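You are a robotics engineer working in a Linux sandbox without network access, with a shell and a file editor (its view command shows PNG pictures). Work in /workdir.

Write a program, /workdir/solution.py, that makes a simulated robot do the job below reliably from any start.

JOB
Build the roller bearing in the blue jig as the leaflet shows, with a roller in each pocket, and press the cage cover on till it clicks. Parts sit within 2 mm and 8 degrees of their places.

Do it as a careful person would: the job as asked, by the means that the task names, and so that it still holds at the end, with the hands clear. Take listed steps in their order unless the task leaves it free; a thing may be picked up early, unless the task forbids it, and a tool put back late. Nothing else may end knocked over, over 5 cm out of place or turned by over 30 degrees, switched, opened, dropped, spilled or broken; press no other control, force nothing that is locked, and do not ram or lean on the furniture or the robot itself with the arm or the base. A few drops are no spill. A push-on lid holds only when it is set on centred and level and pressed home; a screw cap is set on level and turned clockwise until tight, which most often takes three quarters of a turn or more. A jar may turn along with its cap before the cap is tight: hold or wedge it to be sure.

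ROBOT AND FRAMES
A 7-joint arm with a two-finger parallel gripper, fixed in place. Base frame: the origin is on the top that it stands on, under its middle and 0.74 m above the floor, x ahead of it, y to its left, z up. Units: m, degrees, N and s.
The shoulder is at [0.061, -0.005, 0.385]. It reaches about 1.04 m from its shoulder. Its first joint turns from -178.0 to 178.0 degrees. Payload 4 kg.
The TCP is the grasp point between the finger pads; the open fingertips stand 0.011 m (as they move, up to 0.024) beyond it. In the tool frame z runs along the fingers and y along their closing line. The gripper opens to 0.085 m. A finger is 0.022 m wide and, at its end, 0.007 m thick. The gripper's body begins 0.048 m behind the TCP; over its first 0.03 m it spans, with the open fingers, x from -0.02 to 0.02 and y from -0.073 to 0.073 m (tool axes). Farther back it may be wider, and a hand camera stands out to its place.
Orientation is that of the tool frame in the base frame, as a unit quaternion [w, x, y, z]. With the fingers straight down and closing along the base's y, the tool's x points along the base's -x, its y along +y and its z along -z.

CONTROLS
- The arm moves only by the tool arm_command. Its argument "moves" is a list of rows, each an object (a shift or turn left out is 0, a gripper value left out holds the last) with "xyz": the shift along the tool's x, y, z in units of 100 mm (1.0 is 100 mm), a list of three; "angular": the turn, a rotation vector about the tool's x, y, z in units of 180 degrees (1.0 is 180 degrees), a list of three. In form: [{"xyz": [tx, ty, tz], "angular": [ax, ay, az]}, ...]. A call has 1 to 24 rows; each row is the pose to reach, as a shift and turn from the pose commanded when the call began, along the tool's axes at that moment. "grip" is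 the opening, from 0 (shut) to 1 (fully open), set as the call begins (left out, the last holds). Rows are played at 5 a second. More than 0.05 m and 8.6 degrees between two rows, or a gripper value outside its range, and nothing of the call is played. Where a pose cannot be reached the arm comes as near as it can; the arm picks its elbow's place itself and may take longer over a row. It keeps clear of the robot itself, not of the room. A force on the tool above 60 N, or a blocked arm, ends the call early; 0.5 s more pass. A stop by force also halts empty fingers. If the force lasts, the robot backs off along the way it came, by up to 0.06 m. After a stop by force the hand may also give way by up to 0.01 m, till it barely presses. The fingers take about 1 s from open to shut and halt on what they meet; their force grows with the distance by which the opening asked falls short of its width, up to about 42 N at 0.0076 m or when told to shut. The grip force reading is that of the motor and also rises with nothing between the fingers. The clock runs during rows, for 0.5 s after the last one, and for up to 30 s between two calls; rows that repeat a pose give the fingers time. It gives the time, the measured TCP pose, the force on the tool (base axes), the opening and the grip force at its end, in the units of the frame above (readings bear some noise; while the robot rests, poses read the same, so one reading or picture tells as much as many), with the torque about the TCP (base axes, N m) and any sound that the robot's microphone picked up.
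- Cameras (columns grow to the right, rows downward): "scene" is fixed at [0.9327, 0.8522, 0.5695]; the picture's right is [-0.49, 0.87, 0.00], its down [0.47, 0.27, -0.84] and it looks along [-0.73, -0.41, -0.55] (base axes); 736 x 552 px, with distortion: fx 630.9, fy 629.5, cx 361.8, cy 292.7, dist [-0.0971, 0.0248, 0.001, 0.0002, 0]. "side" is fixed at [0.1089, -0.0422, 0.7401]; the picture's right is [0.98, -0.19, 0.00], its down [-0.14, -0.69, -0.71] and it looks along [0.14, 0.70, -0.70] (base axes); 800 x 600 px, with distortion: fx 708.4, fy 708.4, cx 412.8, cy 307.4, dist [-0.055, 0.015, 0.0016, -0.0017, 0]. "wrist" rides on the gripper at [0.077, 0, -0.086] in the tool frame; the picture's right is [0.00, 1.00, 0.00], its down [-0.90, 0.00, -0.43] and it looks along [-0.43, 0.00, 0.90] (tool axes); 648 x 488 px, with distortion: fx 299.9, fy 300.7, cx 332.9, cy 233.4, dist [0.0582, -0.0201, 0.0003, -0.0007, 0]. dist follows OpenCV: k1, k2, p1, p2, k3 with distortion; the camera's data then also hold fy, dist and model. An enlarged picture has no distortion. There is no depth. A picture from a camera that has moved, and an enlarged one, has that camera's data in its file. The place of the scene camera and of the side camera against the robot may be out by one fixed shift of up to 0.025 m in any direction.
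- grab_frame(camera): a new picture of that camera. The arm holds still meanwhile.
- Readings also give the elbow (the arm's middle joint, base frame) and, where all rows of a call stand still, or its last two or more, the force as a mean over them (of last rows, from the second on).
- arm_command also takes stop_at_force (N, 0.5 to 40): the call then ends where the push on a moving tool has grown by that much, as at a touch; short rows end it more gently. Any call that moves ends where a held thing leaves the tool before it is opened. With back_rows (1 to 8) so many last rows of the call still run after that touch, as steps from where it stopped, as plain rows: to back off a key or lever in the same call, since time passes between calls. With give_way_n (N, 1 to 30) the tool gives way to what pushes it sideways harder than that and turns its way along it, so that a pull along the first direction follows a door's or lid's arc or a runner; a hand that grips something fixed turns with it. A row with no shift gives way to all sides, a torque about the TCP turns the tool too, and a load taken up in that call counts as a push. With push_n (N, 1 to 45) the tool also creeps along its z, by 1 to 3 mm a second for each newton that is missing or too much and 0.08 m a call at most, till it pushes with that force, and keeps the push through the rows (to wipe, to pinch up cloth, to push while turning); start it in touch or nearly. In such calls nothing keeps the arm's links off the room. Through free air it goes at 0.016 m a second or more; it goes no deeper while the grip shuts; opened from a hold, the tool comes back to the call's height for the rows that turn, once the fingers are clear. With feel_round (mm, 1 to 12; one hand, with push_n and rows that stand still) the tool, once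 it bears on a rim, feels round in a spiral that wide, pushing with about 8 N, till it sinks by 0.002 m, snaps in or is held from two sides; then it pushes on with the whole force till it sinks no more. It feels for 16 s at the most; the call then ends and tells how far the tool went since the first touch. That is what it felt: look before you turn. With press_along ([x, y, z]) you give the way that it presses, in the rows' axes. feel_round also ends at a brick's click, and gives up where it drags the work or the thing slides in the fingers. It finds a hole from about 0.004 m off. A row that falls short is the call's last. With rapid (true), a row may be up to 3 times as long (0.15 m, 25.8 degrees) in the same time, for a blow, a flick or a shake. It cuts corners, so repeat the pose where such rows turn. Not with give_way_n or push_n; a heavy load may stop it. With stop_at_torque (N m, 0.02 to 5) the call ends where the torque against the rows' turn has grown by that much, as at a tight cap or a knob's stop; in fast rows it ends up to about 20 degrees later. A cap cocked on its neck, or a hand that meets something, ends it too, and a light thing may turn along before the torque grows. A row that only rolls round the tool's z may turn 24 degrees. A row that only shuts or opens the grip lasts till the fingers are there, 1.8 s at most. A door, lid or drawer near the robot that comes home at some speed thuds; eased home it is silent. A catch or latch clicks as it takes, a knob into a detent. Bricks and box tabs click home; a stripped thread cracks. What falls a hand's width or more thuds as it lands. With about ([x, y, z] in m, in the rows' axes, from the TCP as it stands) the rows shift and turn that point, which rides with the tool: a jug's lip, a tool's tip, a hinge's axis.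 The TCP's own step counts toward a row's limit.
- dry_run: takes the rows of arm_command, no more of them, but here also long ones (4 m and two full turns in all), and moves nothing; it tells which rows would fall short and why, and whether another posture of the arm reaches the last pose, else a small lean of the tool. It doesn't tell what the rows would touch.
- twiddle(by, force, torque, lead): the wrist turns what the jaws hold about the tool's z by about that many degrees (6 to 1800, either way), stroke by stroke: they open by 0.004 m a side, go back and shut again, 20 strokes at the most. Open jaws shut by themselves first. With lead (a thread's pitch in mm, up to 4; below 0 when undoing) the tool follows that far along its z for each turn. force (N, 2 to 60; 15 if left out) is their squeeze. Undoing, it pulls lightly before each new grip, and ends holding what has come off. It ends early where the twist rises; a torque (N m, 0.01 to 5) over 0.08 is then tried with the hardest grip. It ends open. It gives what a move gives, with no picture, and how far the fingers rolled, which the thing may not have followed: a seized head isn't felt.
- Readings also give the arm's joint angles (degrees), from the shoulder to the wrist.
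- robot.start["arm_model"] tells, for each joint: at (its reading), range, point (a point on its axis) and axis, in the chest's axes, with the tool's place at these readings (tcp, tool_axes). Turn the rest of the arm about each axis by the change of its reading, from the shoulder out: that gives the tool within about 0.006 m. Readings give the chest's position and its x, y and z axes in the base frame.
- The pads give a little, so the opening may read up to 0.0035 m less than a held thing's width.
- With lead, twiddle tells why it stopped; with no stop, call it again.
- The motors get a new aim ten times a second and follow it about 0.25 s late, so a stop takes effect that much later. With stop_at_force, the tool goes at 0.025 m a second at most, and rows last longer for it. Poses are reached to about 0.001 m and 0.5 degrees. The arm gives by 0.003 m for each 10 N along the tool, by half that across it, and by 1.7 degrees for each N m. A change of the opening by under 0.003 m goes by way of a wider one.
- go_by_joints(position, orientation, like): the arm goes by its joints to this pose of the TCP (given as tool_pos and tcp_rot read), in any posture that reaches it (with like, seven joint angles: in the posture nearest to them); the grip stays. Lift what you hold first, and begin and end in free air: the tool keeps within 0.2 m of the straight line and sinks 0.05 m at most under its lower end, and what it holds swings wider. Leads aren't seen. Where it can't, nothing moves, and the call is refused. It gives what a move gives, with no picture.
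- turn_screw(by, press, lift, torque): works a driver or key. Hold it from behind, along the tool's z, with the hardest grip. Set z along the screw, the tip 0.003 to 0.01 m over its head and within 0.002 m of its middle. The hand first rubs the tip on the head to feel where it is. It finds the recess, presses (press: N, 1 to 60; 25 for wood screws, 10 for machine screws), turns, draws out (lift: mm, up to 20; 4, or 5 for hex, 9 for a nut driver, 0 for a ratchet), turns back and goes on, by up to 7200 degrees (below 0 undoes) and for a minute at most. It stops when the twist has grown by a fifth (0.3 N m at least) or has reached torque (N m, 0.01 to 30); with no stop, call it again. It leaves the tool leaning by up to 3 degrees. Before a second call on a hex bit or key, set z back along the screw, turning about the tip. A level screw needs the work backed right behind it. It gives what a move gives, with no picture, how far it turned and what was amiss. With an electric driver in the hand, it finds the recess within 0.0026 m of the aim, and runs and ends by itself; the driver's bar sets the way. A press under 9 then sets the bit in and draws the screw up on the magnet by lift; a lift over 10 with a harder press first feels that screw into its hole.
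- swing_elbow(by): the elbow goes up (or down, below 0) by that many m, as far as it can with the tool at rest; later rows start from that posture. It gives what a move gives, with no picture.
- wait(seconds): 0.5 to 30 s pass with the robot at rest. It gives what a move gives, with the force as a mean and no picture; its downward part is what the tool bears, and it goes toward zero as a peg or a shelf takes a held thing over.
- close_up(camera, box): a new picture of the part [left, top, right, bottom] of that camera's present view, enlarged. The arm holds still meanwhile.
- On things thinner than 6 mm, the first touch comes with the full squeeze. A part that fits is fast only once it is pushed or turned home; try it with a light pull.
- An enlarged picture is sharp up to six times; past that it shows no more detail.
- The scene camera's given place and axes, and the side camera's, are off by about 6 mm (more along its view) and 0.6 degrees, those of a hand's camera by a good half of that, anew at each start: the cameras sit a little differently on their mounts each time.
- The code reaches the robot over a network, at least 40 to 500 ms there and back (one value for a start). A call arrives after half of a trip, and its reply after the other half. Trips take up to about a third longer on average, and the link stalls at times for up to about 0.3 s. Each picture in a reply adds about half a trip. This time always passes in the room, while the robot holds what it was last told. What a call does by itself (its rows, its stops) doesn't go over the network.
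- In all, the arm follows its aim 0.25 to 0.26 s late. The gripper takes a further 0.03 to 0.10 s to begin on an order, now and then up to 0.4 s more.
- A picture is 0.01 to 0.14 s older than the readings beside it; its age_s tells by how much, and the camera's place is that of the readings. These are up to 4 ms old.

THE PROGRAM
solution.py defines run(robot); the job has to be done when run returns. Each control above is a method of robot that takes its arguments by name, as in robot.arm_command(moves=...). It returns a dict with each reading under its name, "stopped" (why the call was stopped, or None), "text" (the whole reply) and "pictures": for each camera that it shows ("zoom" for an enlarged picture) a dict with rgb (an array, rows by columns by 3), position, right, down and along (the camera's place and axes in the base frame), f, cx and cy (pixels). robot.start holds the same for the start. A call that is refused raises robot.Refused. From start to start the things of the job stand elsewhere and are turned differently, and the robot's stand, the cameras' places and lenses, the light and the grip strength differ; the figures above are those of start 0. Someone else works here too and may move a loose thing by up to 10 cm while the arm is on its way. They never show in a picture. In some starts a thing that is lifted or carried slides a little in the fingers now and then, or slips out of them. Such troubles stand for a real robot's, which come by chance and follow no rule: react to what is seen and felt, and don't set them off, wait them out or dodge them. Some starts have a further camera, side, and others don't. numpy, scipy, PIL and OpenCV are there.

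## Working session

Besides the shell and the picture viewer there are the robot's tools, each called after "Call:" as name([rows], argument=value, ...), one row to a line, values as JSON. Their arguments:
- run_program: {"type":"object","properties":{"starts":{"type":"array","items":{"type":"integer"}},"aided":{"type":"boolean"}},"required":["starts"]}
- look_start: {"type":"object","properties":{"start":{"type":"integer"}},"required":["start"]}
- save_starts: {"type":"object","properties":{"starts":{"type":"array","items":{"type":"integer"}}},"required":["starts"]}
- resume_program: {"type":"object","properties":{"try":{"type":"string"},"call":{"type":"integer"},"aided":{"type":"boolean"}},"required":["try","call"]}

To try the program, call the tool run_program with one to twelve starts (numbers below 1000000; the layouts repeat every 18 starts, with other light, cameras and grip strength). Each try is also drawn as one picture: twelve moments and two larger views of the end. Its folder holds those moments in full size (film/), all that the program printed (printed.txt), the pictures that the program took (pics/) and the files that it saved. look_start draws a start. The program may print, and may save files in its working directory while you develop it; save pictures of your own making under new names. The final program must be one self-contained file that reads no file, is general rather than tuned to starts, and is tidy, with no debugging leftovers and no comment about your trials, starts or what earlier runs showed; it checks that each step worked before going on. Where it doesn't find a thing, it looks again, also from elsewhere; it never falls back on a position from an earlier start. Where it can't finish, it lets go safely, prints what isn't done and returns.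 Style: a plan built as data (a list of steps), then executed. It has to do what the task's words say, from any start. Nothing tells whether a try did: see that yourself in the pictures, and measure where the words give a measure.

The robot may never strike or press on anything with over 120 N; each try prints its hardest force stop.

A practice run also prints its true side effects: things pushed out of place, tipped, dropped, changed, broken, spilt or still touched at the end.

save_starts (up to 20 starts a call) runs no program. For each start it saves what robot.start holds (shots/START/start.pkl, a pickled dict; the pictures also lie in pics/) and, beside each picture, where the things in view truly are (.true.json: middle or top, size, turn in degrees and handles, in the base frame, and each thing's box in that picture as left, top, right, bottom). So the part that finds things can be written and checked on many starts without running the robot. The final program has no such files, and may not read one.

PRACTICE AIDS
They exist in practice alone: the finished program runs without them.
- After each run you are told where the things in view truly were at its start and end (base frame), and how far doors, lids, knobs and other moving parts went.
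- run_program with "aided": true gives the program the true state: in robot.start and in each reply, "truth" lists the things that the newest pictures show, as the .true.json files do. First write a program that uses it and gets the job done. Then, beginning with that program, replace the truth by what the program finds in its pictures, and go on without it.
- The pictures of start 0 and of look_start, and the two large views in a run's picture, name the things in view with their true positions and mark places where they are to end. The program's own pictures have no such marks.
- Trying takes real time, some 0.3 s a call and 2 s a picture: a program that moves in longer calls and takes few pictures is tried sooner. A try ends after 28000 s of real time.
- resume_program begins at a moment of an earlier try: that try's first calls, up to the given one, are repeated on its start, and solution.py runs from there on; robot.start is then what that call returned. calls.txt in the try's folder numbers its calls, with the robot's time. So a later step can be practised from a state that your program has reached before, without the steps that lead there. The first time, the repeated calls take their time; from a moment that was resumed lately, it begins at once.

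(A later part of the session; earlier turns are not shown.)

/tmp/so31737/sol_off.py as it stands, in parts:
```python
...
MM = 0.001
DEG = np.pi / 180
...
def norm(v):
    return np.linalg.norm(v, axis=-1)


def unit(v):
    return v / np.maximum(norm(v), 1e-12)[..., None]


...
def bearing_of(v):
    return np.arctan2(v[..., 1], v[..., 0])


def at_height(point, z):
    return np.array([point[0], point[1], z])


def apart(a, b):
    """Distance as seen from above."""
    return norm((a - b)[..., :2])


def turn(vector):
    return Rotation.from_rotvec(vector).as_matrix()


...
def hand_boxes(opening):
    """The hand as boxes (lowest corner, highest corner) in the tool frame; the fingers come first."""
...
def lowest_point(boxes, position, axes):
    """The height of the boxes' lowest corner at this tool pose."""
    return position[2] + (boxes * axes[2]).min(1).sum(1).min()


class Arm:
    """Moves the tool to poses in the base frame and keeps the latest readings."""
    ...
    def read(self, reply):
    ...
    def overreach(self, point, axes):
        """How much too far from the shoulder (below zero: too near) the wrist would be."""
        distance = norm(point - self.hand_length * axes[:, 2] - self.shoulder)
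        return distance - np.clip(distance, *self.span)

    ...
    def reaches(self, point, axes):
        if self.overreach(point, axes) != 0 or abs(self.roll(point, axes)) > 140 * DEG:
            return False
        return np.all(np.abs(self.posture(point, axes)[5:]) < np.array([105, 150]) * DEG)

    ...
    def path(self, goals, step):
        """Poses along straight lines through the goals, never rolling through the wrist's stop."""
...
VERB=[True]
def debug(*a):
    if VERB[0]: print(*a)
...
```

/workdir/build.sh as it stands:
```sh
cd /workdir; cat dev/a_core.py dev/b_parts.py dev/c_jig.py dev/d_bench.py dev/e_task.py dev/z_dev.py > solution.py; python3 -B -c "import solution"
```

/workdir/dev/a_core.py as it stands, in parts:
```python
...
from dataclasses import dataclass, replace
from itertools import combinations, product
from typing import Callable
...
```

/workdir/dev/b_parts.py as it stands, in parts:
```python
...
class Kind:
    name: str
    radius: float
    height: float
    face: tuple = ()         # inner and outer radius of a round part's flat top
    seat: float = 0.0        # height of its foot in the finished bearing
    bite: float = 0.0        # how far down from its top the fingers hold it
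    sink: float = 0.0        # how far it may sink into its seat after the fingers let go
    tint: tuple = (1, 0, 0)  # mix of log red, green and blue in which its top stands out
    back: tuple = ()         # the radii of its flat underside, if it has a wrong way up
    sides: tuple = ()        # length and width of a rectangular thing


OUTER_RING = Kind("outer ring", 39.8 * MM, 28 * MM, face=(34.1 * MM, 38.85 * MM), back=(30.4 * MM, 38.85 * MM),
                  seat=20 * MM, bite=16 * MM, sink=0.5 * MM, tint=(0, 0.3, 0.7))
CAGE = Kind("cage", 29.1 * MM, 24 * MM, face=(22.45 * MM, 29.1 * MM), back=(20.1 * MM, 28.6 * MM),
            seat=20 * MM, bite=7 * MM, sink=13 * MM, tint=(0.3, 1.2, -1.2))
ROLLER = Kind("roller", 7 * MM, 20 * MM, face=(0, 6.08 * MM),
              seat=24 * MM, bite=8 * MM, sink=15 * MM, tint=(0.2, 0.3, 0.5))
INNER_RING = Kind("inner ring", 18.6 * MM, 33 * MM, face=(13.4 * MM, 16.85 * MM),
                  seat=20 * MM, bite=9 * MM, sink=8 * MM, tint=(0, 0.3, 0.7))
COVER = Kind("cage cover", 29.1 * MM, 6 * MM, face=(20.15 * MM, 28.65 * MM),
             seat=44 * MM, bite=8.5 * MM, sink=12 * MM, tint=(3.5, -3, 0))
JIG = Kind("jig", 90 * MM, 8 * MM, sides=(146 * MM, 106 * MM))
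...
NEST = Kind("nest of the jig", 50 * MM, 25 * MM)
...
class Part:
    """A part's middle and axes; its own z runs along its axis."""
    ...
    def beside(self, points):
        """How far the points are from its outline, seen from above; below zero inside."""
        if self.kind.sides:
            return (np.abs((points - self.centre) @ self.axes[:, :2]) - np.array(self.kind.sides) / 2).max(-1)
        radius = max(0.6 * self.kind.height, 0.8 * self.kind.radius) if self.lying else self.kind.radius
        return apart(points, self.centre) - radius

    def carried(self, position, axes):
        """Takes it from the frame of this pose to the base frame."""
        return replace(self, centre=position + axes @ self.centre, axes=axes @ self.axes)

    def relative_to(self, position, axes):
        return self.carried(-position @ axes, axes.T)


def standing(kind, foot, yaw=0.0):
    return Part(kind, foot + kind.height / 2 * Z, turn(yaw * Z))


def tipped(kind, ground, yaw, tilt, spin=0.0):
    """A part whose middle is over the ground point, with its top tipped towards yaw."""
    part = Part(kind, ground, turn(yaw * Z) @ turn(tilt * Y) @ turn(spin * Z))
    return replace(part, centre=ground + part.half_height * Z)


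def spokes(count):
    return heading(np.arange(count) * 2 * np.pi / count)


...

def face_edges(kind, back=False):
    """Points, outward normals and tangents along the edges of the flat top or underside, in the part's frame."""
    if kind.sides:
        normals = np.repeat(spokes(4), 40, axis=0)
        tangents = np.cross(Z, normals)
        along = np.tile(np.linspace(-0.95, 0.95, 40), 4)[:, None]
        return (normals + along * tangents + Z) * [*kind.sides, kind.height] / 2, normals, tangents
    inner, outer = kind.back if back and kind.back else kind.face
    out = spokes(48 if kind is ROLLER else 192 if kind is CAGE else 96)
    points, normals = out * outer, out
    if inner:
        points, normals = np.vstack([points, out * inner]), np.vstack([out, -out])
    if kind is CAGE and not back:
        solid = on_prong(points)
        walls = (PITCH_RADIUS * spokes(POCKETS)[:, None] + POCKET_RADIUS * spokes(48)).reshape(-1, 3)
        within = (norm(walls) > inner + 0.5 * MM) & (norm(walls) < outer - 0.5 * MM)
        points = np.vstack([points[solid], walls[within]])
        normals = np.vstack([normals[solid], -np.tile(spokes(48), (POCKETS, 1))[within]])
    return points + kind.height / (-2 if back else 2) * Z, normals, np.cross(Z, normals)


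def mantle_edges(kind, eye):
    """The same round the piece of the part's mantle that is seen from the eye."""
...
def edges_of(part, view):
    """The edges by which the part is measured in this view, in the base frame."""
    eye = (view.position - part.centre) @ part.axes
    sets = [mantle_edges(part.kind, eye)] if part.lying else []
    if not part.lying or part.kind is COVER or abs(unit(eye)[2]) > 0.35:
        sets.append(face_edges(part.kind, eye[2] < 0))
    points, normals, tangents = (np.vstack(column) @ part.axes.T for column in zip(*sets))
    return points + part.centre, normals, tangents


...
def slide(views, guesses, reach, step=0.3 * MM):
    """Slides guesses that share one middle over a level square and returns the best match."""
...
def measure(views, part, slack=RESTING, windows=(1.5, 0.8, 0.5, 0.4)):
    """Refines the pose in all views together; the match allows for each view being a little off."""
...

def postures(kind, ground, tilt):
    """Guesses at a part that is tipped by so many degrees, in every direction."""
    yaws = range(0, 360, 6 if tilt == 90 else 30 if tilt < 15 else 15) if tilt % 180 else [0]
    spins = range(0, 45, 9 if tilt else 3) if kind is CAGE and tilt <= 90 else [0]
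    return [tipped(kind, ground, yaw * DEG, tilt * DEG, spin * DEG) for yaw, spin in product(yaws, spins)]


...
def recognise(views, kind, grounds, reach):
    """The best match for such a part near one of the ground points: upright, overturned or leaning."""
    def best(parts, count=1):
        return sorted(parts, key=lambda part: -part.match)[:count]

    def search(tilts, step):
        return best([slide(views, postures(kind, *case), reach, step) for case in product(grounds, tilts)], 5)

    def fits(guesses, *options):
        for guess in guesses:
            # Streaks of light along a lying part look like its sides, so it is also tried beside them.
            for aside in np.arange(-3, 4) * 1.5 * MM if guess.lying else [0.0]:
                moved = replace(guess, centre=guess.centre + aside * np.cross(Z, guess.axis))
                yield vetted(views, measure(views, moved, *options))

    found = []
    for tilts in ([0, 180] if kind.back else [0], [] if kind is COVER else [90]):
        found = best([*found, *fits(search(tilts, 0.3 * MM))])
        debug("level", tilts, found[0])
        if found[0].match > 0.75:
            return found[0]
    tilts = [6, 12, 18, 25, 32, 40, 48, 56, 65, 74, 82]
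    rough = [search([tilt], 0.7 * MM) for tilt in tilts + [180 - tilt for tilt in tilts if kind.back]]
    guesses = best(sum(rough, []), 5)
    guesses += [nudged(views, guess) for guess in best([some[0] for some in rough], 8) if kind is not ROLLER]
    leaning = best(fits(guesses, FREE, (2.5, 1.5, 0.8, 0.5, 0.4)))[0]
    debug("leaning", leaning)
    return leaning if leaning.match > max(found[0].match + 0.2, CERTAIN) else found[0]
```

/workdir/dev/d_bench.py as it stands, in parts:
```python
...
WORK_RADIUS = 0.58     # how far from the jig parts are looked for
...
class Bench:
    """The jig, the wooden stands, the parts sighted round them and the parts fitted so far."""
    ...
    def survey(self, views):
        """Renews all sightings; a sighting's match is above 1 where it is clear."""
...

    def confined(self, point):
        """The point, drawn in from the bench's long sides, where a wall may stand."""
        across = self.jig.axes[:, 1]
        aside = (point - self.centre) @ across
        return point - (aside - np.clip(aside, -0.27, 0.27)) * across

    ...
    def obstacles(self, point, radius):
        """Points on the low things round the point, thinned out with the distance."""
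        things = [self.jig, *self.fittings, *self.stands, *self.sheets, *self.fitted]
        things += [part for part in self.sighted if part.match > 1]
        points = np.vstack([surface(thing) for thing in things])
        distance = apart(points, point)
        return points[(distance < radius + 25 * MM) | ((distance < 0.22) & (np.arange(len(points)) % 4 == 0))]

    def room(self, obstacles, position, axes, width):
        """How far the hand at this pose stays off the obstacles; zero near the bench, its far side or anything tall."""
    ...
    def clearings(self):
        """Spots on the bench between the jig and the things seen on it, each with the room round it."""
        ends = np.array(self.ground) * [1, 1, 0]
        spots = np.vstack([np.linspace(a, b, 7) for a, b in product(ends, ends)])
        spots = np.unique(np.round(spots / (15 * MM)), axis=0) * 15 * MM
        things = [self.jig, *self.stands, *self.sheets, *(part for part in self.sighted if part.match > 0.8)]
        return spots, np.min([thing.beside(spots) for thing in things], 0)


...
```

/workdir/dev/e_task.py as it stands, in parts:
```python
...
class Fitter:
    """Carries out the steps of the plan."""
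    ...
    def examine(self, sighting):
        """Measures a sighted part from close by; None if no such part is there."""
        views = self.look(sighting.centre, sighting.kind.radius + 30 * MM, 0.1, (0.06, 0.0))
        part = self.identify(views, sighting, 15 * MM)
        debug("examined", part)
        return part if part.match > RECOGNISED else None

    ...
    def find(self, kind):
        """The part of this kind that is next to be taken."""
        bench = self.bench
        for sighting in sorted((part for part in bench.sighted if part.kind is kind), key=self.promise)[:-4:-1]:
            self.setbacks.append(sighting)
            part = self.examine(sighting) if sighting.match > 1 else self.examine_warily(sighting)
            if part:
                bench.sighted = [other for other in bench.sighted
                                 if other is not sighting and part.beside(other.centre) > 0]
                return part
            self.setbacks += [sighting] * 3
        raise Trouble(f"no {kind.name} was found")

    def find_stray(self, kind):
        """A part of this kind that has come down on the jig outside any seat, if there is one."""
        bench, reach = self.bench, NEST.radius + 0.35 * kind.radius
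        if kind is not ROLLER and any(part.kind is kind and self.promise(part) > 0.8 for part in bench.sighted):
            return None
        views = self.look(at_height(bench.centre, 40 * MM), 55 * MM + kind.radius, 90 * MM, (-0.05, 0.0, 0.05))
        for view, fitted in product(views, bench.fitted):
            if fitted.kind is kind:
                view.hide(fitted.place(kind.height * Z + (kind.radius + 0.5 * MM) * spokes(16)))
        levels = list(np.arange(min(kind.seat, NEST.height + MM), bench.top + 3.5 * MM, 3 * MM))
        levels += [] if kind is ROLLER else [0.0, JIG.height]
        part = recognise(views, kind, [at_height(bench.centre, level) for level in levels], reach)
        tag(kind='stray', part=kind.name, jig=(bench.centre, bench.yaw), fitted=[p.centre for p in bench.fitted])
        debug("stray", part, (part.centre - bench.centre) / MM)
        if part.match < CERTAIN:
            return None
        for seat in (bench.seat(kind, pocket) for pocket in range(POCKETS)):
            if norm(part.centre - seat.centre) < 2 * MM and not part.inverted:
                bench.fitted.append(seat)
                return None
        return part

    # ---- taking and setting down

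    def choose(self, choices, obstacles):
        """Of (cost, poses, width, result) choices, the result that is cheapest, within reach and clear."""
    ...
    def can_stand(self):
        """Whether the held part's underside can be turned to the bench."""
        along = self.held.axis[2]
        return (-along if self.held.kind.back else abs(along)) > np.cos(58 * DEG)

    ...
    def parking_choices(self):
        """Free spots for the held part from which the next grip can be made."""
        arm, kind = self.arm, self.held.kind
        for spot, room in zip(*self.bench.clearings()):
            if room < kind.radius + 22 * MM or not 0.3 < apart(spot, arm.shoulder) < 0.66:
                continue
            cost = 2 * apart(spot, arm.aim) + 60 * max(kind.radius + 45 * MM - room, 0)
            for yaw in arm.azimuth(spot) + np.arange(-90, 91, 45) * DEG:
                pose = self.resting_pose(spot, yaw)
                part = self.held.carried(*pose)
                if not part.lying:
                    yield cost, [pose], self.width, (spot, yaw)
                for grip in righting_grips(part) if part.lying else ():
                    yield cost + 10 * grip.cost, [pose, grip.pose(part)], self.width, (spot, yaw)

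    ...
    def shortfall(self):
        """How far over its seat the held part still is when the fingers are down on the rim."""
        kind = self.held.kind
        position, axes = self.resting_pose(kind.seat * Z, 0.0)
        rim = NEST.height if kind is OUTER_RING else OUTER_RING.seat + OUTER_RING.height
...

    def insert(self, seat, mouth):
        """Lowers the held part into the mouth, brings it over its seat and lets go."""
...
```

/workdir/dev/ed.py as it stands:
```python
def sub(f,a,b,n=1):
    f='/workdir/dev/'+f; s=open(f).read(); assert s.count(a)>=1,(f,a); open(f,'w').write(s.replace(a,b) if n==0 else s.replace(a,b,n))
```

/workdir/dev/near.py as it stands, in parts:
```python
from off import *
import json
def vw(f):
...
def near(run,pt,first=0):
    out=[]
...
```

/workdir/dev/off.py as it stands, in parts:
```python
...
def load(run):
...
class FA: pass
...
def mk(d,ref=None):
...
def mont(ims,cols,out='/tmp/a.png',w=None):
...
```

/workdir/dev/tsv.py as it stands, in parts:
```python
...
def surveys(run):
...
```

```bash
cd /workdir; grep -v "reply\|sighted\|board\|level\|swivel" runs/029_start1013/debug.txt | cut -c1-230 | sed -n 5,42p;  grep -c . runs/029_start1013/debug.txt
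```

```text
[84|v28] STEP set the outer ring in the jig 0
[90|v30] inspect <outer ring [506.32 219.86  34.53] tilt 1.1 m 0.14 err [-101.7 -155.1   -5.5] ttilt 90> [6.45 2.62 0.53] 1.31
[99|v33] leaning <outer ring [504.99 219.18  23.38] tilt 0.2 m 0.28 err [-103.  -155.8  -16.6] ttilt 90>
[99|v33] stray <outer ring [501.48 219.5   14.69] tilt 0.0 m 0.29 err [-106.5 -155.5  -25.3] ttilt 90> [ 1.61  2.26 14.69]
[105|v35] leaning <outer ring [607.09 375.11  39.72] lying 102.6 m 0.72 err [-0.9  0.1 -0.3] ttilt 90>
[105|v35] from afar [595.86 371.74  14.  ] 0.66 <outer ring [607.05 374.95  39.76] lying 102.6 m 0.74 err [-1.  -0.  -0.2] ttilt 90>
[111|v37] examined <outer ring [607.09 374.48  38.99] lying 102.5 m 0.77 err [-0.9 -0.5 -1. ] ttilt 90>
[112|v37] chosen 13.14 Grip(cost=(12.78539816339745), width=0.07959999999999999, yaw=(1.7881805486011004), tilt=(0.7853981633974483), low=(-0.002499999999999997), ahead=(-4.336808689942018e-19))
[118|v38] last look <outer ring [607.36 375.21  39.12] lying 102.5 m 0.79 err [-0.6  0.2 -0.9] ttilt 90>
[122|v38] gripped 79.20 26.80 [-0.17 -0.19  0.09] [-9.62  0.23 11.98] [-0.4, 0.5, 0.0]
[123|v39] in grip <outer ring [607.22 375.3   38.92] lying 102.7 m 0.93 err [ 0.2  0.3 -1.1] ttilt 90>
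[126|v39] DRY would fall short: row 1 (row 1: joint 4 at its end (1 is at the shoulder); short by 0.209 m and 142.0 degrees; another posture of the arm reaches the last pose)
[126|v39] chosen 2.55 (([0.61, 0.09, 0.  ]), (-1.4030037669907047))
[136|v40] held 79.20 [-9.67  0.12 12.2 ] [-0.03 -0.12 -0.25] <outer ring [615.52  89.8   76.97] lying -80.1 m 0.93 err [ 0.5 -0.2 -1. ] ttilt 90>
[138|v40] parked <outer ring [614.32  89.6   38.57] lying -80.1 m 0.93 err [ -0.7  -0.4 -39.4] ttilt 90> [615.  90.   0.]
[150|v42] examined <outer ring [614.6   90.16  38.83] lying 99.8 m 0.77 err [-0.4  0.2 -1.2] ttilt 90>
[151|v42] chosen 0.47 Grip(cost=(-2.2204460492503128e-16), width=0.07959999999999999, yaw=(1.741795163771017), tilt=(-0.6981317007977316), low=(-0.013), ahead=(-0.004852977748617519))
[157|v43] last look <outer ring [614.99  90.06  39.48] lying 100.0 m 0.69 err [-0.   0.1 -0.5] ttilt 90>
[160|v43] gripped 79.40 26.90 [ 0.03 -0.11  0.23] [-0.6  -0.01  6.57] [-1.2, -0.6, -0.4]
[161|v44] in grip <outer ring [615.17  89.94  39.22] lying 100.0 m 0.79 err [ 0.2 -0.1 -0.8] ttilt 90>
[165|v44] chosen 1.32 (([0.61, 0.09, 0.  ]), (0.9531907232016402))
[173|v45] held 79.40 [-0.55  0.14  6.86] [-0.03  0.31 -1.71] <outer ring [614.9   89.91  50.24] tilt 7.6 m 0.13 err [-1.1 -2.1 -1.8] ttilt 176>
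[175|v45] parked <outer ring [615.62  90.31  16.85] tilt 0.1 m 0.79 err [ -0.4  -1.7 -35.2] ttilt 176> [615.  90.   0.]
[187|v47] examined <outer ring [616.44  92.14  13.77] tilt 0.0 m 0.99 err [ 0.4  0.1 -0.2] ttilt 180>
[190|v47] chosen 0.05 Grip(cost=(1.0346609280652858e-30), width=0.07959999999999999, yaw=(0.0), tilt=(0.8726646259971648), low=(-0.013), ahead=(0.005411180804566033))
[193|v48] last look <outer ring [616.66  91.72  13.97] tilt 0.0 m 0.90 err [ 0.7 -0.3 -0. ] ttilt 180>
[198|v48] gripped 79.60 26.60 [ 0.16 -0.22  0.09] [-4.71 -0.19  0.5 ] [-0.3, 0.3, -0.4]
[199|v49] in grip <outer ring [616.79  91.33  13.89] tilt 0.0 m 0.74 err [ 0.8 -0.7 -0.1] ttilt 180>
[202|v49] chosen 2.07 (([0.61, 0.09, 0.  ]), (1.7385888865990884))
[209|v50] held 79.60 [-4.69  0.2   0.65] [-0.14  0.15  0.1 ] <outer ring [615.63  90.32  78.41] lying -80.3 m 0.90 err [-0.4  0.3 -0.6] ttilt 90>
[211|v50] parked <outer ring [614.43  90.02  39.71] lying -80.3 m 0.90 err [ -1.6   0.  -39.3] ttilt 90> [615.  90.   0.]
[223|v52] examined <outer ring [614.92  90.1   38.86] lying 101.6 m 0.81 err [-0.1  0.1 -1.1] ttilt 90>
[224|v52] chosen 0.46 Grip(cost=(-2.2204460492503128e-16), width=0.07959999999999999, yaw=(4.9152041422500545), tilt=(0.8726646259971645), low=(-0.013000000000000001), ahead=(-0.0021413274131038685))
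[230|v53] last look <outer ring [614.95  89.43  39.03] lying 101.4 m 0.74 err [-0.1 -0.6 -1. ] ttilt 90>
[233|v53] gripped 79.80 26.30 [ 0.28 -0.09  0.19] [-0.48  0.24  6.84] [-0.5, 0.0, 0.4]
[234|v54] in grip <outer ring [614.84  89.58  38.97] lying 101.5 m 0.78 err [-0.2 -0.4 -1. ] ttilt 90>
[236|v54] chosen inf None
[236|v54] TROUBLE there is no free spot for the outer ring 
202
```

```bash
cd /workdir/dev; grep "examined" ../runs/029_start1013/debug.txt | cut -c1-90; cat > /tmp/t.py <<'E'
import sys,time; sys.path.insert(0,'/workdir/dev')
from off import *
VERB[0]=False
V=load('029_start1013')
def f(q): return f"{q.match:.2f} z {q.centre[2]/MM:.1f} {bearing_of(q.axis)/DEG:.0f}"
def eo(part, view):
    eye = (view.position - part.centre) @ part.axes
    sets = [mantle_edges(part.kind, eye)] if part.lying else []
    if abs(unit(eye)[2]) > TH: sets.append(face_edges(part.kind, eye[2] < 0))
    points, normals, tangents = (np.vstack(column) @ part.axes.T for column in zip(*sets))
    return points + part.centre, normals, tangents
sol_off.edges_of=eo
ims=[]
for i in (36,41,51):
    views=[mk(v) for v in V[i-1:i+1]]; c=np.array([t['centre'] for t in V[i]['truth'] if t['name']=='outer ring'][0]); ims+=[v.rgb for v in views]
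    for TH in (.35,.12,0):
        R=[]
        for y0 in (101,-79):
            p=slide(views,[tipped(OUTER_RING,at_height(c,0),(y0+y)*DEG,90*DEG) for y in range(-4,5)],.004)
            R+=[f(p),f(measure(views,p)),'|']
        print(i,TH,[round(unit(v.position-c)@p.axis,2) for v in views],*R)
mont(ims[:4],4,w=450)
E
python3 /tmp/t.py
```

```text
[111|v37] examined <outer ring [607.09 374.48  38.99] lying 102.5 m 0.77 err [-0.9 -0.5 -1
[150|v42] examined <outer ring [614.6   90.16  38.83] lying 99.8 m 0.77 err [-0.4  0.2 -1.
[187|v47] examined <outer ring [616.44  92.14  13.77] tilt 0.0 m 0.99 err [ 0.4  0.1 -0.2]
[223|v52] examined <outer ring [614.92  90.1   38.86] lying 101.6 m 0.81 err [-0.1  0.1 -1
[322|v74] examined <outer ring [617.46  90.39  38.88] lying 101.7 m 0.76 err [ 0.5  0.4 -1
[436|v99] examined <outer ring [617.03  91.86  39.37] lying 101.7 m 0.80 err [ 0.  -0.1 -0
[547|v126] examined <outer ring [618.04  91.74  39.41] lying 101.3 m 0.78 err [ 0.  -0.3 -
[656|v151] examined <outer ring [618.09  91.54  39.2 ] lying 101.5 m 0.77 err [ 0.1  0.5 -
[728|v174] examined <outer ring [618.17  91.54  39.11] lying 101.7 m 0.78 err [ 0.2  0.5 -
36 0.35 [np.float64(0.12), np.float64(-0.15)] 0.47 z 39.8 102 0.75 z 39.3 102 | 0.47 z 39.8 -78 0.75 z 39.3 -78 |
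36 0.12 [np.float64(0.12), np.float64(-0.15)] 0.47 z 39.8 102 0.64 z 39.3 102 | 0.47 z 39.8 -78 0.61 z 39.3 -78 |
36 0 [np.float64(0.12), np.float64(-0.15)] 0.46 z 39.8 102 0.48 z 39.3 102 | 0.45 z 39.8 -78 0.43 z 39.3 -78 |
41 0.35 [np.float64(-0.27), np.float64(0.02)] 0.45 z 39.8 100 0.77 z 38.8 100 | 0.45 z 39.8 -80 0.77 z 38.8 -80 |
41 0.12 [np.float64(-0.27), np.float64(0.02)] 0.41 z 39.8 100 0.67 z 38.8 100 | 0.46 z 39.8 -80 0.74 z 38.8 -80 |
41 0 [np.float64(-0.27), np.float64(0.02)] 0.34 z 39.8 100 0.47 z 38.8 100 | 0.39 z 39.8 -80 0.56 z 38.9 -80 |
51 0.35 [np.float64(-0.26), np.float64(0.03)] 0.45 z 39.8 102 0.81 z 38.9 102 | 0.45 z 39.8 -78 0.81 z 38.9 -78 |
51 0.12 [np.float64(-0.26), np.float64(0.03)] 0.42 z 39.8 102 0.67 z 38.8 102 | 0.45 z 39.8 -78 0.72 z 38.9 -78 |
51 0 [np.float64(-0.26), np.float64(0.03)] 0.35 z 39.8 102 0.44 z 39.3 102 | 0.39 z 39.8 -78 0.52 z 39.1 -78 |
```

View /tmp/a.png

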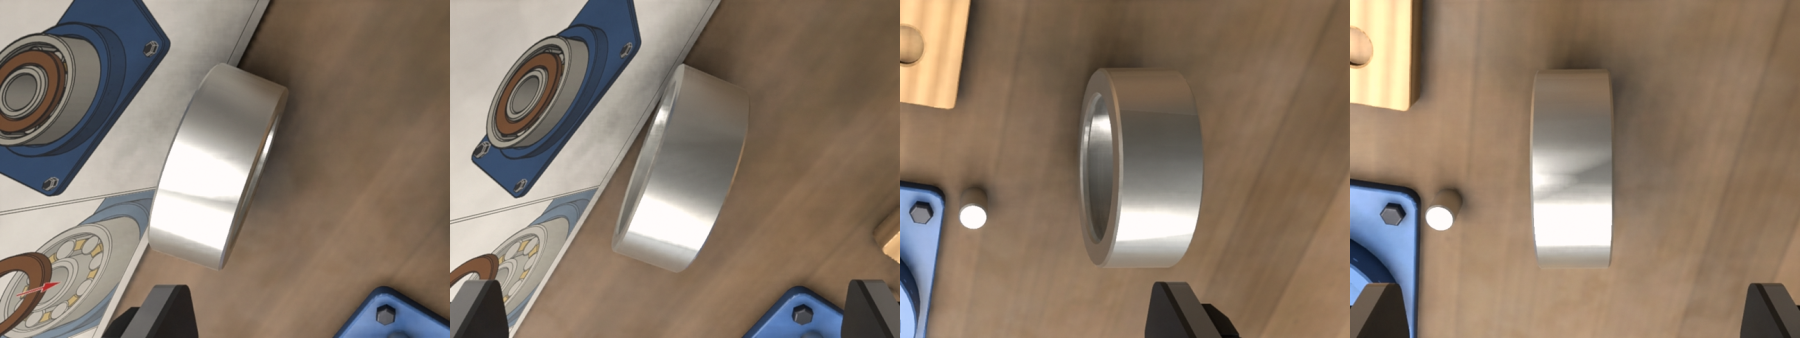

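```bash
cd /workdir/dev; cat > /tmp/e.py <<'E'
import sys; sys.path.insert(0,'/workdir/dev')
from ed import sub
sub('b_parts.py','''    sides: tuple = ()  ''','''    glance: float = 0.35     # sine of the flattest view in which a lying part's end is measured
    sides: tuple = ()  ''')
sub('b_parts.py','tint=(3.5, -3, 0))','tint=(3.5, -3, 0), glance=0.0)')
sub('b_parts.py','part.kind is COVER or abs(unit(eye)[2]) > 0.35:','abs(unit(eye)[2]) >= part.kind.glance:')
sub('b_parts.py','''def postures(''','''def right_way_round(views, part):
    """The part; a lying outer ring perhaps end for end, as only the width of its faces tells its ends apart."""
    if part.kind is not OUTER_RING or not part.lying:
        return part
    ways = [part, replace(part, axes=part.axes * [1, -1, -1])]
    return max(ways, key=lambda way: measure(views, replace(way, kind=replace(part.kind, glance=0.0))).match)


def postures(''')
sub('e_task.py','''        debug("examined", part)
        return part if part.match''','''        debug("examined", part)
        return right_way_round(views, part) if part.match''')
sub('e_task.py','''                bench.fitted.append(seat)
                return None
        return part
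''','''                bench.fitted.append(seat)
                return None
        bench.account_for(part)
        return right_way_round(views, part)
''')
sub('e_task.py','''                bench.sighted = [other for other in bench.sighted
                                 if other is not sighting and part.beside(other.centre) > 0]
''','''                bench.sighted.remove(sighting)
                bench.account_for(part)
''')
sub('d_bench.py','''    def confined(''','''    def account_for(self, part):
        """Drops the sightings and tall points that this part explains."""
        self.sighted = [other for other in self.sighted if part.beside(other.centre) > 0]
        self.tall = self.tall[norm(self.tall - part.centre) > 1.2 * part.kind.radius]

    def confined(''')
E
python3 /tmp/e.py; cat > /tmp/t.py <<'E'
import sys,time; sys.path.insert(0,'/workdir/dev')
from tsv import *
from collections import Counter
S=list(surveys('029_start1013'))[0]
b=Bench(standing(JIG,*S[0]['jig'])); b.survey([mk(v) for v in S])
L=pickle.load(open('/workdir/runs/029_start1013/log.pkl','rb'))
r=FA(); r.start=L[0][2]; f=Fitter.__new__(Fitter); f.arm=arm=Arm(r); arm.read(L[235][2]); arm.aim=arm.position; f.bench=b; f.width=.0796
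arm.read(L[233][2]); f.held=tipped(OUTER_RING,np.array([614.84,89.58,-.8])*MM,101.5*DEG,90*DEG).relative_to(arm.position,arm.axes)
print(f.held.centre/MM,f.held.axis,f.can_stand())
ob=b.obstacles(b.centre,WORK_RADIUS)
C=list(f.parking_choices()); print(len(C),sorted({tuple((c[3][0][:2]/MM).round().astype(int).tolist()) for c in C}))
for c in C[:10]:
    p,a=c[1][0]; bx=hand_boxes(.085)
    print((p/MM).round(),round(c[3][1]/DEG),round(arm.overreach(p,a),3),arm.reaches(p,a),round(b.room(ob,p,a,f.width)/MM,1),round(lowest_point(np.vstack([hand_boxes(f.width),bx]),p,a)/MM,1))
E
python3 /tmp/t.py
```

```text
[-0.61  0.31  6.73] [-0.64  0.   -0.77] True
5 [(615, 90)]
[616.  85.  19.] -80 0.0 True 36.0 1.7
[619.  87.  19.] -35 0.01 False 11.7 1.7
[620.  91.  19.] 10 0.054 False 13.1 1.7
[618.  94.  19.] 55 0.009 False 0.0 1.7
[614.  95.  19.] 100 0.0 True 0.0 1.7
```

```bash
cd /workdir/dev; cat > /tmp/e.py <<'E'
import sys; sys.path.insert(0,'/workdir/dev')
from ed import sub
sub('d_bench.py','np.linspace(a, b, 7) for a, b in product(ends, ends)])','np.linspace(end, ends, 13).reshape(-1, 3) for end in ends])')
sub('e_task.py','room < kind.radius + 22 * MM or','room < max(kind.radius + 14 * MM, 29 * MM) or')
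sub('e_task.py','np.arange(-90, 91, 45) * DEG','np.arange(-90, 91, 30) * DEG')
E
python3 /tmp/e.py; cat >> /tmp/t.py <<'E'
arm.admits=lambda *a:True
t=time.time(); print(f.choose(f.parking_choices(),ob),time.time()-t)
b.account_for(f.held.carried(arm.position,arm.axes)); print(f.choose(f.parking_choices(),ob))
E
python3 /tmp/t.py | sed '3,12d' | cut -c1-700
```

```text
[-0.61  0.31  6.73] [-0.64  0.   -0.77] True
49 [(510, 90), (510, 105), (540, 90), (555, 90), (585, 90), (615, 90), (645, 90)]
(array([0.51, 0.09, 0.  ]), np.float64(0.2057039740099422)) 0.027941226959228516
(array([0.51, 0.09, 0.  ]), np.float64(0.2057039740099422))
```

```bash
cd /workdir; sh build.sh && cat dev/exp7.txt >> solution.py
```

```text
(no output)
```

Call:
resume_program(try="027_start1013", call=120, aided=true)

```text
start 1013: the program ran to its end; ended at 492 s after 198 calls; force stops 0; side effects: none; picture: runs/030_start1013/film.png
truly, at the start (base frame, m): outer ring middle [0.378, 0.315, 0.014], turned 174.0 degrees; brass cage middle [0.413, 0.097, 0.012], turned 131.0 degrees; steel roller middle [0.703, 0.126, 0.01], turned 151.0 degrees; steel roller middle [0.723, 0.313, 0.01], turned 133.0 degrees; steel roller middle [0.595, 0.225, 0.01], turned 15.0 degrees; steel roller middle [0.693, 0.275, 0.01], turned 113.0 degrees; steel roller middle [0.571, 0.148, 0.01], turned -7.0 degrees; steel roller middle [0.948, 0.142, 0.01], turned -139.0 degrees; steel roller middle [0.905, 0.275, 0.01], turned -88.0 degrees; steel roller middle [0.552, 0.243, 0.018], turned -178.0 degrees; inner ring middle [0.39, 0.201, 0.017], turned -150.0 degrees; bronze cage cover middle [0.817, 0.084, 0.017], turned -20.0 degrees; drilled beech board middle [0.71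, 0.212, 0.008], turned 0.0 degrees; ribbed beech block middle [0.817, 0.084, 0.007], turned -20.0 degrees
truly, at the end (base frame, m): outer ring middle [0.5, 0.217, 0.034], turned 162.0 degrees; brass cage middle [0.413, 0.097, 0.012], turned 131.0 degrees; steel roller middle [0.703, 0.126, 0.01], turned 151.0 degrees; steel roller middle [0.723, 0.313, 0.01], turned 133.0 degrees; steel roller middle [0.595, 0.225, 0.01], turned 15.0 degrees; steel roller middle [0.693, 0.275, 0.01], turned 113.0 degrees; steel roller middle [0.571, 0.148, 0.01], turned -7.0 degrees; steel roller middle [0.948, 0.142, 0.01], turned -139.0 degrees; steel roller middle [0.905, 0.275, 0.01], turned -88.0 degrees; steel roller middle [0.552, 0.243, 0.018], turned -178.0 degrees; inner ring middle [0.39, 0.201, 0.017], turned -150.0 degrees; bronze cage cover middle [0.817, 0.084, 0.017], turned -20.0 degrees; drilled beech board middle [0.71, 0.212, 0.008], turned 0.0 degrees; leaflet middle [0.564, 0.486, 0.133], turned 3.0 degrees; ribbed beech block middle [0.817, 0.084, 0.007], turned -20.0 degrees
```

Call:
resume_program(try="027_start308", call=412, aided=true)

```text
start 308: the program ran to its end; ended at 1900 s after 589 calls; force stops 0; side effects: roller cage is still touched; picture: runs/031_start308/film.png
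truly, at the start (base frame, m): outer ring middle [0.627, 0.338, 0.014], turned 70.0 degrees; brass cage middle [0.335, 0.101, 0.012], turned -57.0 degrees; steel roller middle [0.448, 0.251, 0.018], turned -108.0 degrees; steel roller middle [0.473, 0.335, 0.01], turned 77.0 degrees; steel roller middle [0.474, 0.166, 0.018], turned -107.0 degrees; steel roller middle [0.512, 0.31, 0.01], turned 124.0 degrees; steel roller middle [0.443, 0.32, 0.01], turned -76.0 degrees; steel roller middle [0.411, 0.36, 0.01], turned -128.0 degrees; steel roller middle [0.663, 0.121, 0.01], turned 102.0 degrees; steel roller middle [0.611, 0.137, 0.01], turned 38.0 degrees; inner ring middle [0.375, 0.267, 0.017], turned 13.0 degrees; bronze cage cover middle [0.883, 0.156, 0.017], turned -16.0 degrees; leaflet middle [0.451, 0.516, 0.133], turned -1.0 degrees; bronze guide bush middle [0.087, 0.242, 0.013], turned 0.0 degrees
truly, at the end (base frame, m): outer ring middle [0.5, 0.217, 0.034], turned -57.0 degrees; brass cage middle [0.426, 0.171, 0.057], turned -70.0 degrees; steel roller middle [0.448, 0.251, 0.018], turned -108.0 degrees; steel roller middle [0.473, 0.335, 0.01], turned 77.0 degrees; steel roller middle [0.474, 0.166, 0.018], turned -107.0 degrees; steel roller middle [0.512, 0.31, 0.01], turned 124.0 degrees; steel roller middle [0.443, 0.32, 0.01], turned -76.0 degrees; steel roller middle [0.411, 0.36, 0.01], turned -128.0 degrees; steel roller middle [0.663, 0.121, 0.01], turned 102.0 degrees; steel roller middle [0.611, 0.137, 0.01], turned 38.0 degrees; inner ring middle [0.375, 0.267, 0.017], turned 13.0 degrees; bronze cage cover middle [0.883, 0.156, 0.017], turned -16.0 degrees; drilled beech board middle [0.71, 0.212, 0.008], turned 0.0 degrees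; leaflet middle [0.451, 0.516, 0.133], turned -1.0 degrees; bronze guide bush middle [0.087, 0.242, 0.013], turned 0.0 degrees; round die insert middle [0.08, 0.172, 0.007], turned 0.0 degrees
set the cage in the outer ring: there is no free spot for the cage
set the cage in the outer ring: there is no free spot for the cage
set the cage in the outer ring: there is no free spot for the cage
set the cage in the outer ring: there is no free spot for the cage
set the cage in the outer ring: there is no free spot for the cage
set the cage in the outer ring: there is no free spot for the cage
failed set the cage in the outer ring
```

Call:
resume_program(try="027_start306", call=2309, aided=true)

```text
start 306: the program ran to its end; ended at 4805 s after 663 calls; force stops 0; side effects: roller cage is still touched; picture: runs/032_start306/film.png
truly, at the start (base frame, m): outer ring middle [0.136, 0.333, 0.014], turned -136.0 degrees; brass cage middle [0.047, 0.544, 0.012], turned 118.0 degrees; steel roller middle [0.092, 0.458, 0.01], turned -121.0 degrees; steel roller middle [0.176, 0.392, 0.01], turned 24.0 degrees; steel roller middle [0.226, 0.642, 0.01], turned -65.0 degrees; steel roller middle [0.198, 0.692, 0.01], turned -75.0 degrees; steel roller middle [0.447, 0.564, 0.01], turned 104.0 degrees; steel roller middle [0.416, 0.65, 0.01], turned 90.0 degrees; steel roller middle [0.195, 0.626, 0.007], turned -85.0 degrees; steel roller middle [0.402, 0.798, 0.01], turned 90.0 degrees; inner ring middle [0.007, 0.384, 0.017], turned 150.0 degrees; bronze cage cover middle [0.45, 0.733, 0.017], turned 81.0 degrees; drilled beech board middle [0.383, 0.555, 0.008], turned 71.0 degrees; leaflet middle [-0.08, 0.705, 0.133], turned 58.0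 degrees; ribbed beech block middle [0.45, 0.733, 0.007], turned 81.0 degrees
truly, at the end (base frame, m): outer ring middle [0.2, 0.507, 0.034], turned -54.0 degrees; brass cage middle [0.199, 0.511, 0.063], turned 41.0 degrees; steel roller middle [0.076, 0.524, 0.007], turned -167.0 degrees; steel roller middle [0.202, 0.485, 0.029], turned 3.0 degrees; steel roller middle [0.227, 0.643, 0.01], turned -65.0 degrees; steel roller middle [0.206, 0.649, 0.007], turned -11.0 degrees; steel roller middle [0.091, 0.557, 0.007], turned 178.0 degrees; steel roller middle [0.419, 0.651, 0.01], turned 90.0 degrees; steel roller middle [0.09, 0.778, 0.007], turned 131.0 degrees; steel roller middle [0.218, 0.629, 0.007], turned -156.0 degrees; inner ring middle [0.199, 0.519, 0.041], turned -174.0 degrees; bronze cage cover middle [0.45, 0.733, 0.017], turned 81.0 degrees; drilled beech board middle [0.384, 0.555, 0.008], turned 70.0 degrees; leaflet middle [-0.08, 0.705, 0.133], turned 58.0 degrees; ribbed beech block middle [0.45, 0.733, 0.007], turned 81.0 degrees; bronze guide bush middle [-0.11, 0.233, 0.013], turned 45.0 degrees
set the cage in the outer ring: the cage does not go in
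set the cage in the outer ring: the cage does not go in
set the cage in the outer ring: the cage does not go in
set the cage in the outer ring: the cage does not go in
set the cage in the outer ring: the cage does not go in
set the cage in the outer ring: the cage does not go in
failed set the cage in the outer ring
```

```bash
cd /workdir; ls -ld --time-style=full-iso runs/03[0-2]*/debug.txt | cut -c30-; grep -v "reply\|sighted\|board\|level\|swivel" runs/031_start308/debug.txt | cut -c1-230 | sed -n 5,30p
```

```text
4 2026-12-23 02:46:17.432416474 +0000 runs/030_start1013/debug.txt
8 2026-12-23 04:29:51.755030361 +0000 runs/031_start308/debug.txt
5 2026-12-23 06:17:43.658277974 +0000 runs/032_start306/debug.txt
[94|v28] STEP set the cage in the outer ring 0
[101|v30] inspect <cage [503.16 218.97  32.41] tilt 0.4 yaw 36.3 m 0.17 err [79.2 51.  14.4] tyaw 19.0 ttilt 11> [ 3.08  1.92 32.41]
[101|v30] inspect <cage [503.16 218.97  32.41] tilt 0.4 yaw 36.3 m 0.17 err [79.2 51.  14.4] tyaw 19.0 ttilt 11> [3.08 1.92 0.41] 0.63
[107|v32] leaning <cage [423.33 167.56  16.59] tilt 11.1 yaw 19.6 m 0.97 err [-0.7 -0.4 -1.4] tyaw 19.0 ttilt 11>
[107|v32] examined <cage [423.33 167.56  16.59] tilt 11.1 yaw 19.6 m 0.97 err [-0.7 -0.4 -1.4] tyaw 19.0 ttilt 11>
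[108|v32] chosen 1.33 Grip(cost=(1.3005609990402587), width=0.0582, yaw=(0.34192850977607536), tilt=(0.0), low=(0.0034861469971171396), ahead=(-0.010999994040302899))
[111|v33] last look <cage [423.47 167.68  16.7 ] tilt 11.1 yaw 19.5 m 0.99 err [-0.5 -0.3 -1.3] tyaw 19.0 ttilt 11>
[116|v33] gripped 56.70 25.80 [-0.67 -0.28 -0.34] [ 0.81  0.02 23.2 ] [0.1, -0.5, 0.2]
[117|v34] in grip <cage [422.96 167.95  16.67] tilt 11.1 yaw 19.6 m 1.00 err [-1.  -0.  -1.3] tyaw 19.0 ttilt 11>
[119|v34] chosen inf None
[119|v34] TROUBLE there is no free spot for the cage 
[119|v34] STEP set the cage in the outer ring 1
[121|v34] chosen inf None
[186|v52] inspect <cage [502.93 219.13  31.94] tilt 0.5 yaw 33.9 m 0.17 err [77.9 51.1 13.9] tyaw 20.0 ttilt 12> [ 2.85  2.08 31.94]
[186|v52] inspect <cage [502.93 219.13  31.94] tilt 0.5 yaw 33.9 m 0.17 err [77.9 51.1 13.9] tyaw 20.0 ttilt 12> [ 2.85  2.08 -0.06] 0.22
[192|v54] leaning <cage [424.03 167.92  16.69] tilt 11.2 yaw 20.0 m 0.98 err [-1.  -0.1 -1.3] tyaw 20.0 ttilt 12>
[192|v54] examined <cage [424.03 167.92  16.69] tilt 11.2 yaw 20.0 m 0.98 err [-1.  -0.1 -1.3] tyaw 20.0 ttilt 12>
[193|v54] chosen 1.40 Grip(cost=(1.3673968335901403), width=0.0582, yaw=(0.3490944289276059), tilt=(0.0), low=(0.0034083500857010774), ahead=(-0.010999993985845058))
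[196|v55] last look <cage [424.1  167.99  16.71] tilt 11.2 yaw 20.0 m 0.98 err [-0.9 -0.  -1.3] tyaw 20.0 ttilt 12>
[199|v55] gripped 56.90 26.10 [-0.1   0.21  0.09] [ 0.02  0.23 23.59] [-0.5, -0.5, 1.2]
[200|v56] in grip <cage [423.55 168.54  16.64] tilt 11.2 yaw 20.0 m 0.99 err [-0.5 -0.5 -1.4] tyaw 20.0 ttilt 12>
[202|v56] chosen inf None
[202|v56] TROUBLE there is no free spot for the cage 
[202|v56] STEP set the cage in the outer ring 2
[204|v56] chosen inf None
[269|v74] inspect <cage [503.77 218.43  32.44] tilt 0.6 yaw 15.6 m 0.16 err [80.8 49.4 14.4] tyaw 20.0 ttilt 11> [ 3.7   1.37 32.44]
```

```bash
cd /workdir; sed -n 105,123p runs/031_start308/calls.txt | tr '\n' ';'; ls -l --time-style=full-iso runs/031_start308/pics/*.png | awk '{print substr($7,1,8), $9}' | sort | sed 's/runs.*pics.//' | awk 'NR%4==0' | head -22 | tr '\n' ';'; cat > /tmp/t.py <<'E'
import sys,time; sys.path.insert(0,'/workdir/dev')
from tsv import *
S=list(surveys('031_start308'))[0]
b=Bench(standing(JIG,*S[0]['jig'])); b.survey([mk(v) for v in S])
L=pickle.load(open('/workdir/runs/031_start308/log.pkl','rb')); V=load('031_start308')
r=FA(); r.start=L[0][2]; f=Fitter.__new__(Fitter); f.arm=arm=Arm(r); arm.read(L[119][2]); arm.aim=arm.position; f.bench=b; f.width=.0582
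h=V[33]['held']; f.held=Part(CAGE,h[1],h[2]); print(f.held.centre/MM,f.held.axis,f.can_stand(),f.shortfall()/MM)
b.sighted=[p for p in b.sighted if p.kind is not CAGE]
sp,ro=b.clearings(); d=apart(sp,arm.shoulder); print(len(sp),np.sort(ro[(d>.3)&(d<.66)])[-5:]/MM,np.sort(ro[(d>.3)&(d<.8)])[-5:]/MM)
C=list(f.parking_choices()); print(len(C))
E
timeout 200 python3 /tmp/t.py
```

```text
105 154.3 s arm_command;106 155.2 s arm_command;107 156.3 s arm_command;108 157.2 s arm_command;109 159.1 s arm_command;110 159.3 s close_up;111 161.2 s arm_command;112 162.5 s wait;113 165.0 s arm_command;114 166.2 s wait;115 167.4 s arm_command;116 169.2 s wait;117 170.5 s arm_command;118 171.7 s arm_command;119 173.4 s arm_command;120 174.6 s wait;121 177.2 s arm_command;122 178.4 s wait;123 178.7 s grab_frame;00:00:00 1010_wrist.png;00:00:00 1025_zoom.png;00:00:00 1037_zoom.png;00:00:00 1050_zoom.png;00:00:00 459_scene.png;00:00:00 470_zoom.png;00:00:00 482_zoom.png;00:00:00 500_wrist.png;00:00:00 513_wrist.png;00:00:00 525_wrist.png;00:00:00 540_wrist.png;00:00:00 558_zoom.png;00:00:00 573_zoom.png;00:00:00 600_wrist.png;00:00:00 614_wrist.png;00:00:00 626_wrist.png;00:00:00 638_wrist.png;00:00:00 654_zoom.png;00:00:00 680_wrist.png;00:00:00 692_wrist.png;00:00:00 704_wrist.png;00:00:00 718_wrist.png;[ 0.42 -0.41 23.22] [-0.19  0.05 -0.98] True 16.52837044225905
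289 [29.87 29.89 30.05 30.51 34.44] [30.04 30.04 30.05 30.51 34.44]
0
```

```bash
cd /workdir; for r in 030_start1013 031_start308 032_start306; do awk -v r=$r '{d=$2-p; p=$2; if(NR>1&&d>29)n++; if(NR>1&&d>10)m++} END{print r, NR, n+0, m+0}' runs/$r/calls.txt; done; cd dev; cat > /tmp/e.py <<'E'
import sys; sys.path.insert(0,'/workdir/dev')
from ed import sub
sub('d_bench.py','''        """Spots on the bench between the jig and the things seen on it, each with the room round it."""
        ends = np.array(self.ground) * [1, 1, 0]
''','''        """Spots round the jig and between the things seen on the bench, each with the room round it."""
        ends = np.vstack([self.ground, self.centre + 0.16 * spokes(8)]) * [1, 1, 0]
''')
E
python3 /tmp/e.py; cat >> /tmp/t.py <<'E'
arm.admits=lambda *a:True; ob=b.obstacles(b.centre,WORK_RADIUS)
t=time.time(); print(f.choose(f.parking_choices(),ob),time.time()-t)
f.held=Part(ROLLER,np.array([0,0,.018]),turn(90*DEG*Y)); f.width=.014
t=time.time(); print(f.choose(f.parking_choices(),ob),time.time()-t)
E
timeout 300 python3 /tmp/t.py; uptime; ps aux --sort=-%cpu | head -4 | cut -c1-150
```

```text
030_start1013 318 2 4
031_start308 1001 14 24
032_start306 2968 12 40
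[ 0.42 -0.41 23.22] [-0.19  0.05 -0.98] True 16.52837044225905
491 [ 98.19  99.28 101.29 104.06 104.08] [ 98.19  99.28 101.29 104.06 104.08]
525
(array([0.42, 0.09, 0.  ]), np.float64(0.2568397213699397)) 0.11584281921386719
(array([0.42, 0.1 , 0.  ]), np.float64(0.2958320078418461)) 1.2779440879821777
 06:22:05 up 16:58,  0 users,  load average: 0.48, 0.42, 0.63
USER       PID %CPU %MEM    VSZ   RSS TTY      STAT START   TIME COMMAND
root         1  0.5  0.3  66520 13984 ?        S<Ll Dec22   5:35 /process_api --firecracker-init --addr 0.0.0.0:2024 --max-ws-buffer-size 32768 --bloc
root        51  0.4  0.0      0     0 ?        S    Dec22   4:20 [kswapd0]
```

```bash
cd /workdir/dev; cat > /tmp/e.py <<'E'
import sys; sys.path.insert(0,'/workdir/dev')
from ed import sub
sub('a_core.py','from itertools import','from functools import cache\nfrom itertools import')
sub('b_parts.py','def face_edges(','@cache\ndef face_edges(')
sub('b_parts.py','''    def search(tilts, step):
        return best([slide(views, postures(kind, *case), reach, step) for case in product(grounds, tilts)], 5)
''','''    def search(tilt):
        # The rim of a large part moves far from one tipped guess to the next, so a coarse search is as good.
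        step = 0.3 * MM if tilt % 180 == 0 else max(0.3 * MM if tilt == 90 else 0.7 * MM, kind.radius / 30)
        some = grounds[::2] if step > 0.7 * MM and len(grounds) > 5 else grounds
        return best([slide(views, postures(kind, ground, tilt), reach, step) for ground in some], 5)
''')
sub('b_parts.py','''    for tilts in ([0, 180] if kind.back else [0], [] if kind is COVER else [90]):
        found = best([*found, *fits(search(tilts, 0.3 * MM))])
''','''    for tilts in ([0, 180] if kind.back else [0], [] if kind is COVER else [90]):
        found = best([*found, *fits(best(sum(map(search, tilts), []), 5))])
''')
sub('b_parts.py','search([tilt], 0.7 * MM) for','search(tilt) for')
sub('e_task.py','''        levels = list(np.arange(min(kind.seat, NEST.height + MM), bench.top + 3.5 * MM, 3 * MM))
        levels += [] if kind is ROLLER else [0.0, JIG.height]
''','''        levels = np.arange(kind.seat if kind is ROLLER else kind.seat % (3 * MM), bench.top + 3.5 * MM, 3 * MM)
''')
s=open('tst.py').read()
import re
s=re.sub(r"levels = .*","levels = np.arange(kind.seat if kind is ROLLER else kind.seat % (3 * MM), top + 3.5 * MM, 3 * MM)",s)
open('tst.py','w').write(s)
E
python3 /tmp/e.py; cd ..; grep -H -E "(examined|stray) <(cage|inner|outer)[^>]*(lying|tilt ([5-9]|[1-9][0-9])\.)[^>]* m (0\.[5-9]|1)" runs/0{1[2-9],2[0-7]}*/debug.txt | sed -E 's/runs\///; s/\/debug.txt:\[[0-9]+\|v/ /; s/ err.*//; s/\[[-0-9. ]+\]//' | awk '!s[$1$3$4$5$6]++' | head -30
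```

```text
013_start48 57] stray <cage  tilt 5.1 yaw 0.8 m 0.91
013_start48 78] stray <cage  tilt 5.2 yaw 0.9 m 0.89
013_start48 99] stray <cage  tilt 5.0 yaw 0.8 m 0.90
013_start48 120] stray <cage  tilt 5.3 yaw 0.9 m 0.89
017_start54 230] examined <cage cover  tilt 17.9 m 0.95>
025_start372 130] examined <cage cover  tilt 18.7 m 0.92>
027_start1011 524] examined <cage cover  tilt 20.0 m 0.85
027_start306 83] examined <outer ring  lying -139.2 m 0.64
027_start308 83] examined <outer ring  lying 144.5 m 0.74
```

```bash
cd /workdir/dev; cat > /tmp/t2.py <<'E'
import sys,time; sys.path.insert(0,'/workdir/dev')
from near import *
def pics(run,a,b): return [vw(f) for f in sorted(glob.glob(f'../runs/{run}/pics/*.png'),key=lambda f:int(f.split('/')[-1].split('_')[0])) if a<=int(f.split('/')[-1].split('_')[0])<=b]
VERB[0]=False
import pickle
class U(pickle.Unpickler):
    def find_class(s,m,n): return getattr(sol_off,n) if m=='sol_off' else super().find_class(m,n)
b,p=U(open('/tmp/b1013.pkl','rb')).load(); t=time.time()
part=recognise(pics('026_start1013',1164,1167),INNER_RING,[at_height(p.centre,0)+.004*X],0.015); print(p.centre/MM,p.match,part.centre/MM,part.axis,part.match,time.time()-t)
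E
(timeout 500 python3 tst.py "[('013_start48',56),('027_start308',117)]" > /tmp/o1 2>&1 & (timeout 400 python3 tst.py "[('027_start306',82),('027_start308',82),('030_start1013',34),('031_start308',31),('025_start372',129),('027_start306',535),('027_start306',556)]"; python3 /tmp/t2.py) >/tmp/o2 2>&1; wait); cat /tmp/o1 /tmp/o2
```

```text
013_start48 56
    level [0, 180] [301.4 215.8  31.9] 0 0.37;    level [90] [301.4 215.8  31.9] 0 0.37;    leaning [302.4 215.6  33.8] 5 0.91; => 0.91 338s
027_start306 82
    level [0, 180] [ 80.3 338.1  14. ] 0 0.11;    level [90] [ 91.5 344.9  39.4] 90 0.67;    leaning [ 91.5 344.7  39.3] 90 0.67; => 0.67 27s
027_start308 82
    level [0, 180] [512.3  80.5  14. ] 180 0.09;    level [90] [523.7  75.2  39. ] 90 0.83; => 0.83 1s
030_start1013 34
    level [0, 180] [600.3 391.4  14. ] 180 0.13;    level [90] [608.5 375.1  39.7] 90 0.74;    leaning [608.  375.2  40.3] 90 0.69; => 0.74 25s
031_start308 31
    level [0, 180] [421.6 165.9  12. ] 0 0.26;    level [90] [421.6 165.9  12. ] 0 0.26;    leaning [423.3 167.6  16.6] 11 0.97; => 0.97 56s
025_start372 129
    level [0] [623.3 234.1   3.1] 0 0.25;    level [] [623.3 234.1   3.1] 0 0.25;    leaning [622.1 234.1  11.6] 19 0.92; => 0.92 16s
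027_start306 535
    level [0] [199.9 511.1  50. ] 0 0.24;    level [] [199.9 511.1  50. ] 0 0.24;    leaning [234.8 535.4  34. ] 65 0.57; => 0.57 54s
027_start306 556
    level [0] [199.5 508.8  43.9] 0 0.23;    level [] [199.5 508.8  43.9] 0 0.23;    leaning [234.6 535.6  34.9] 66 0.57; => 0.57 53s
[413.03 346.45  18.57] 0.46725988 [410.36 345.68  12.58] [ 1.   -0.06  0.02] 0.6901367 18.490004539489746
```

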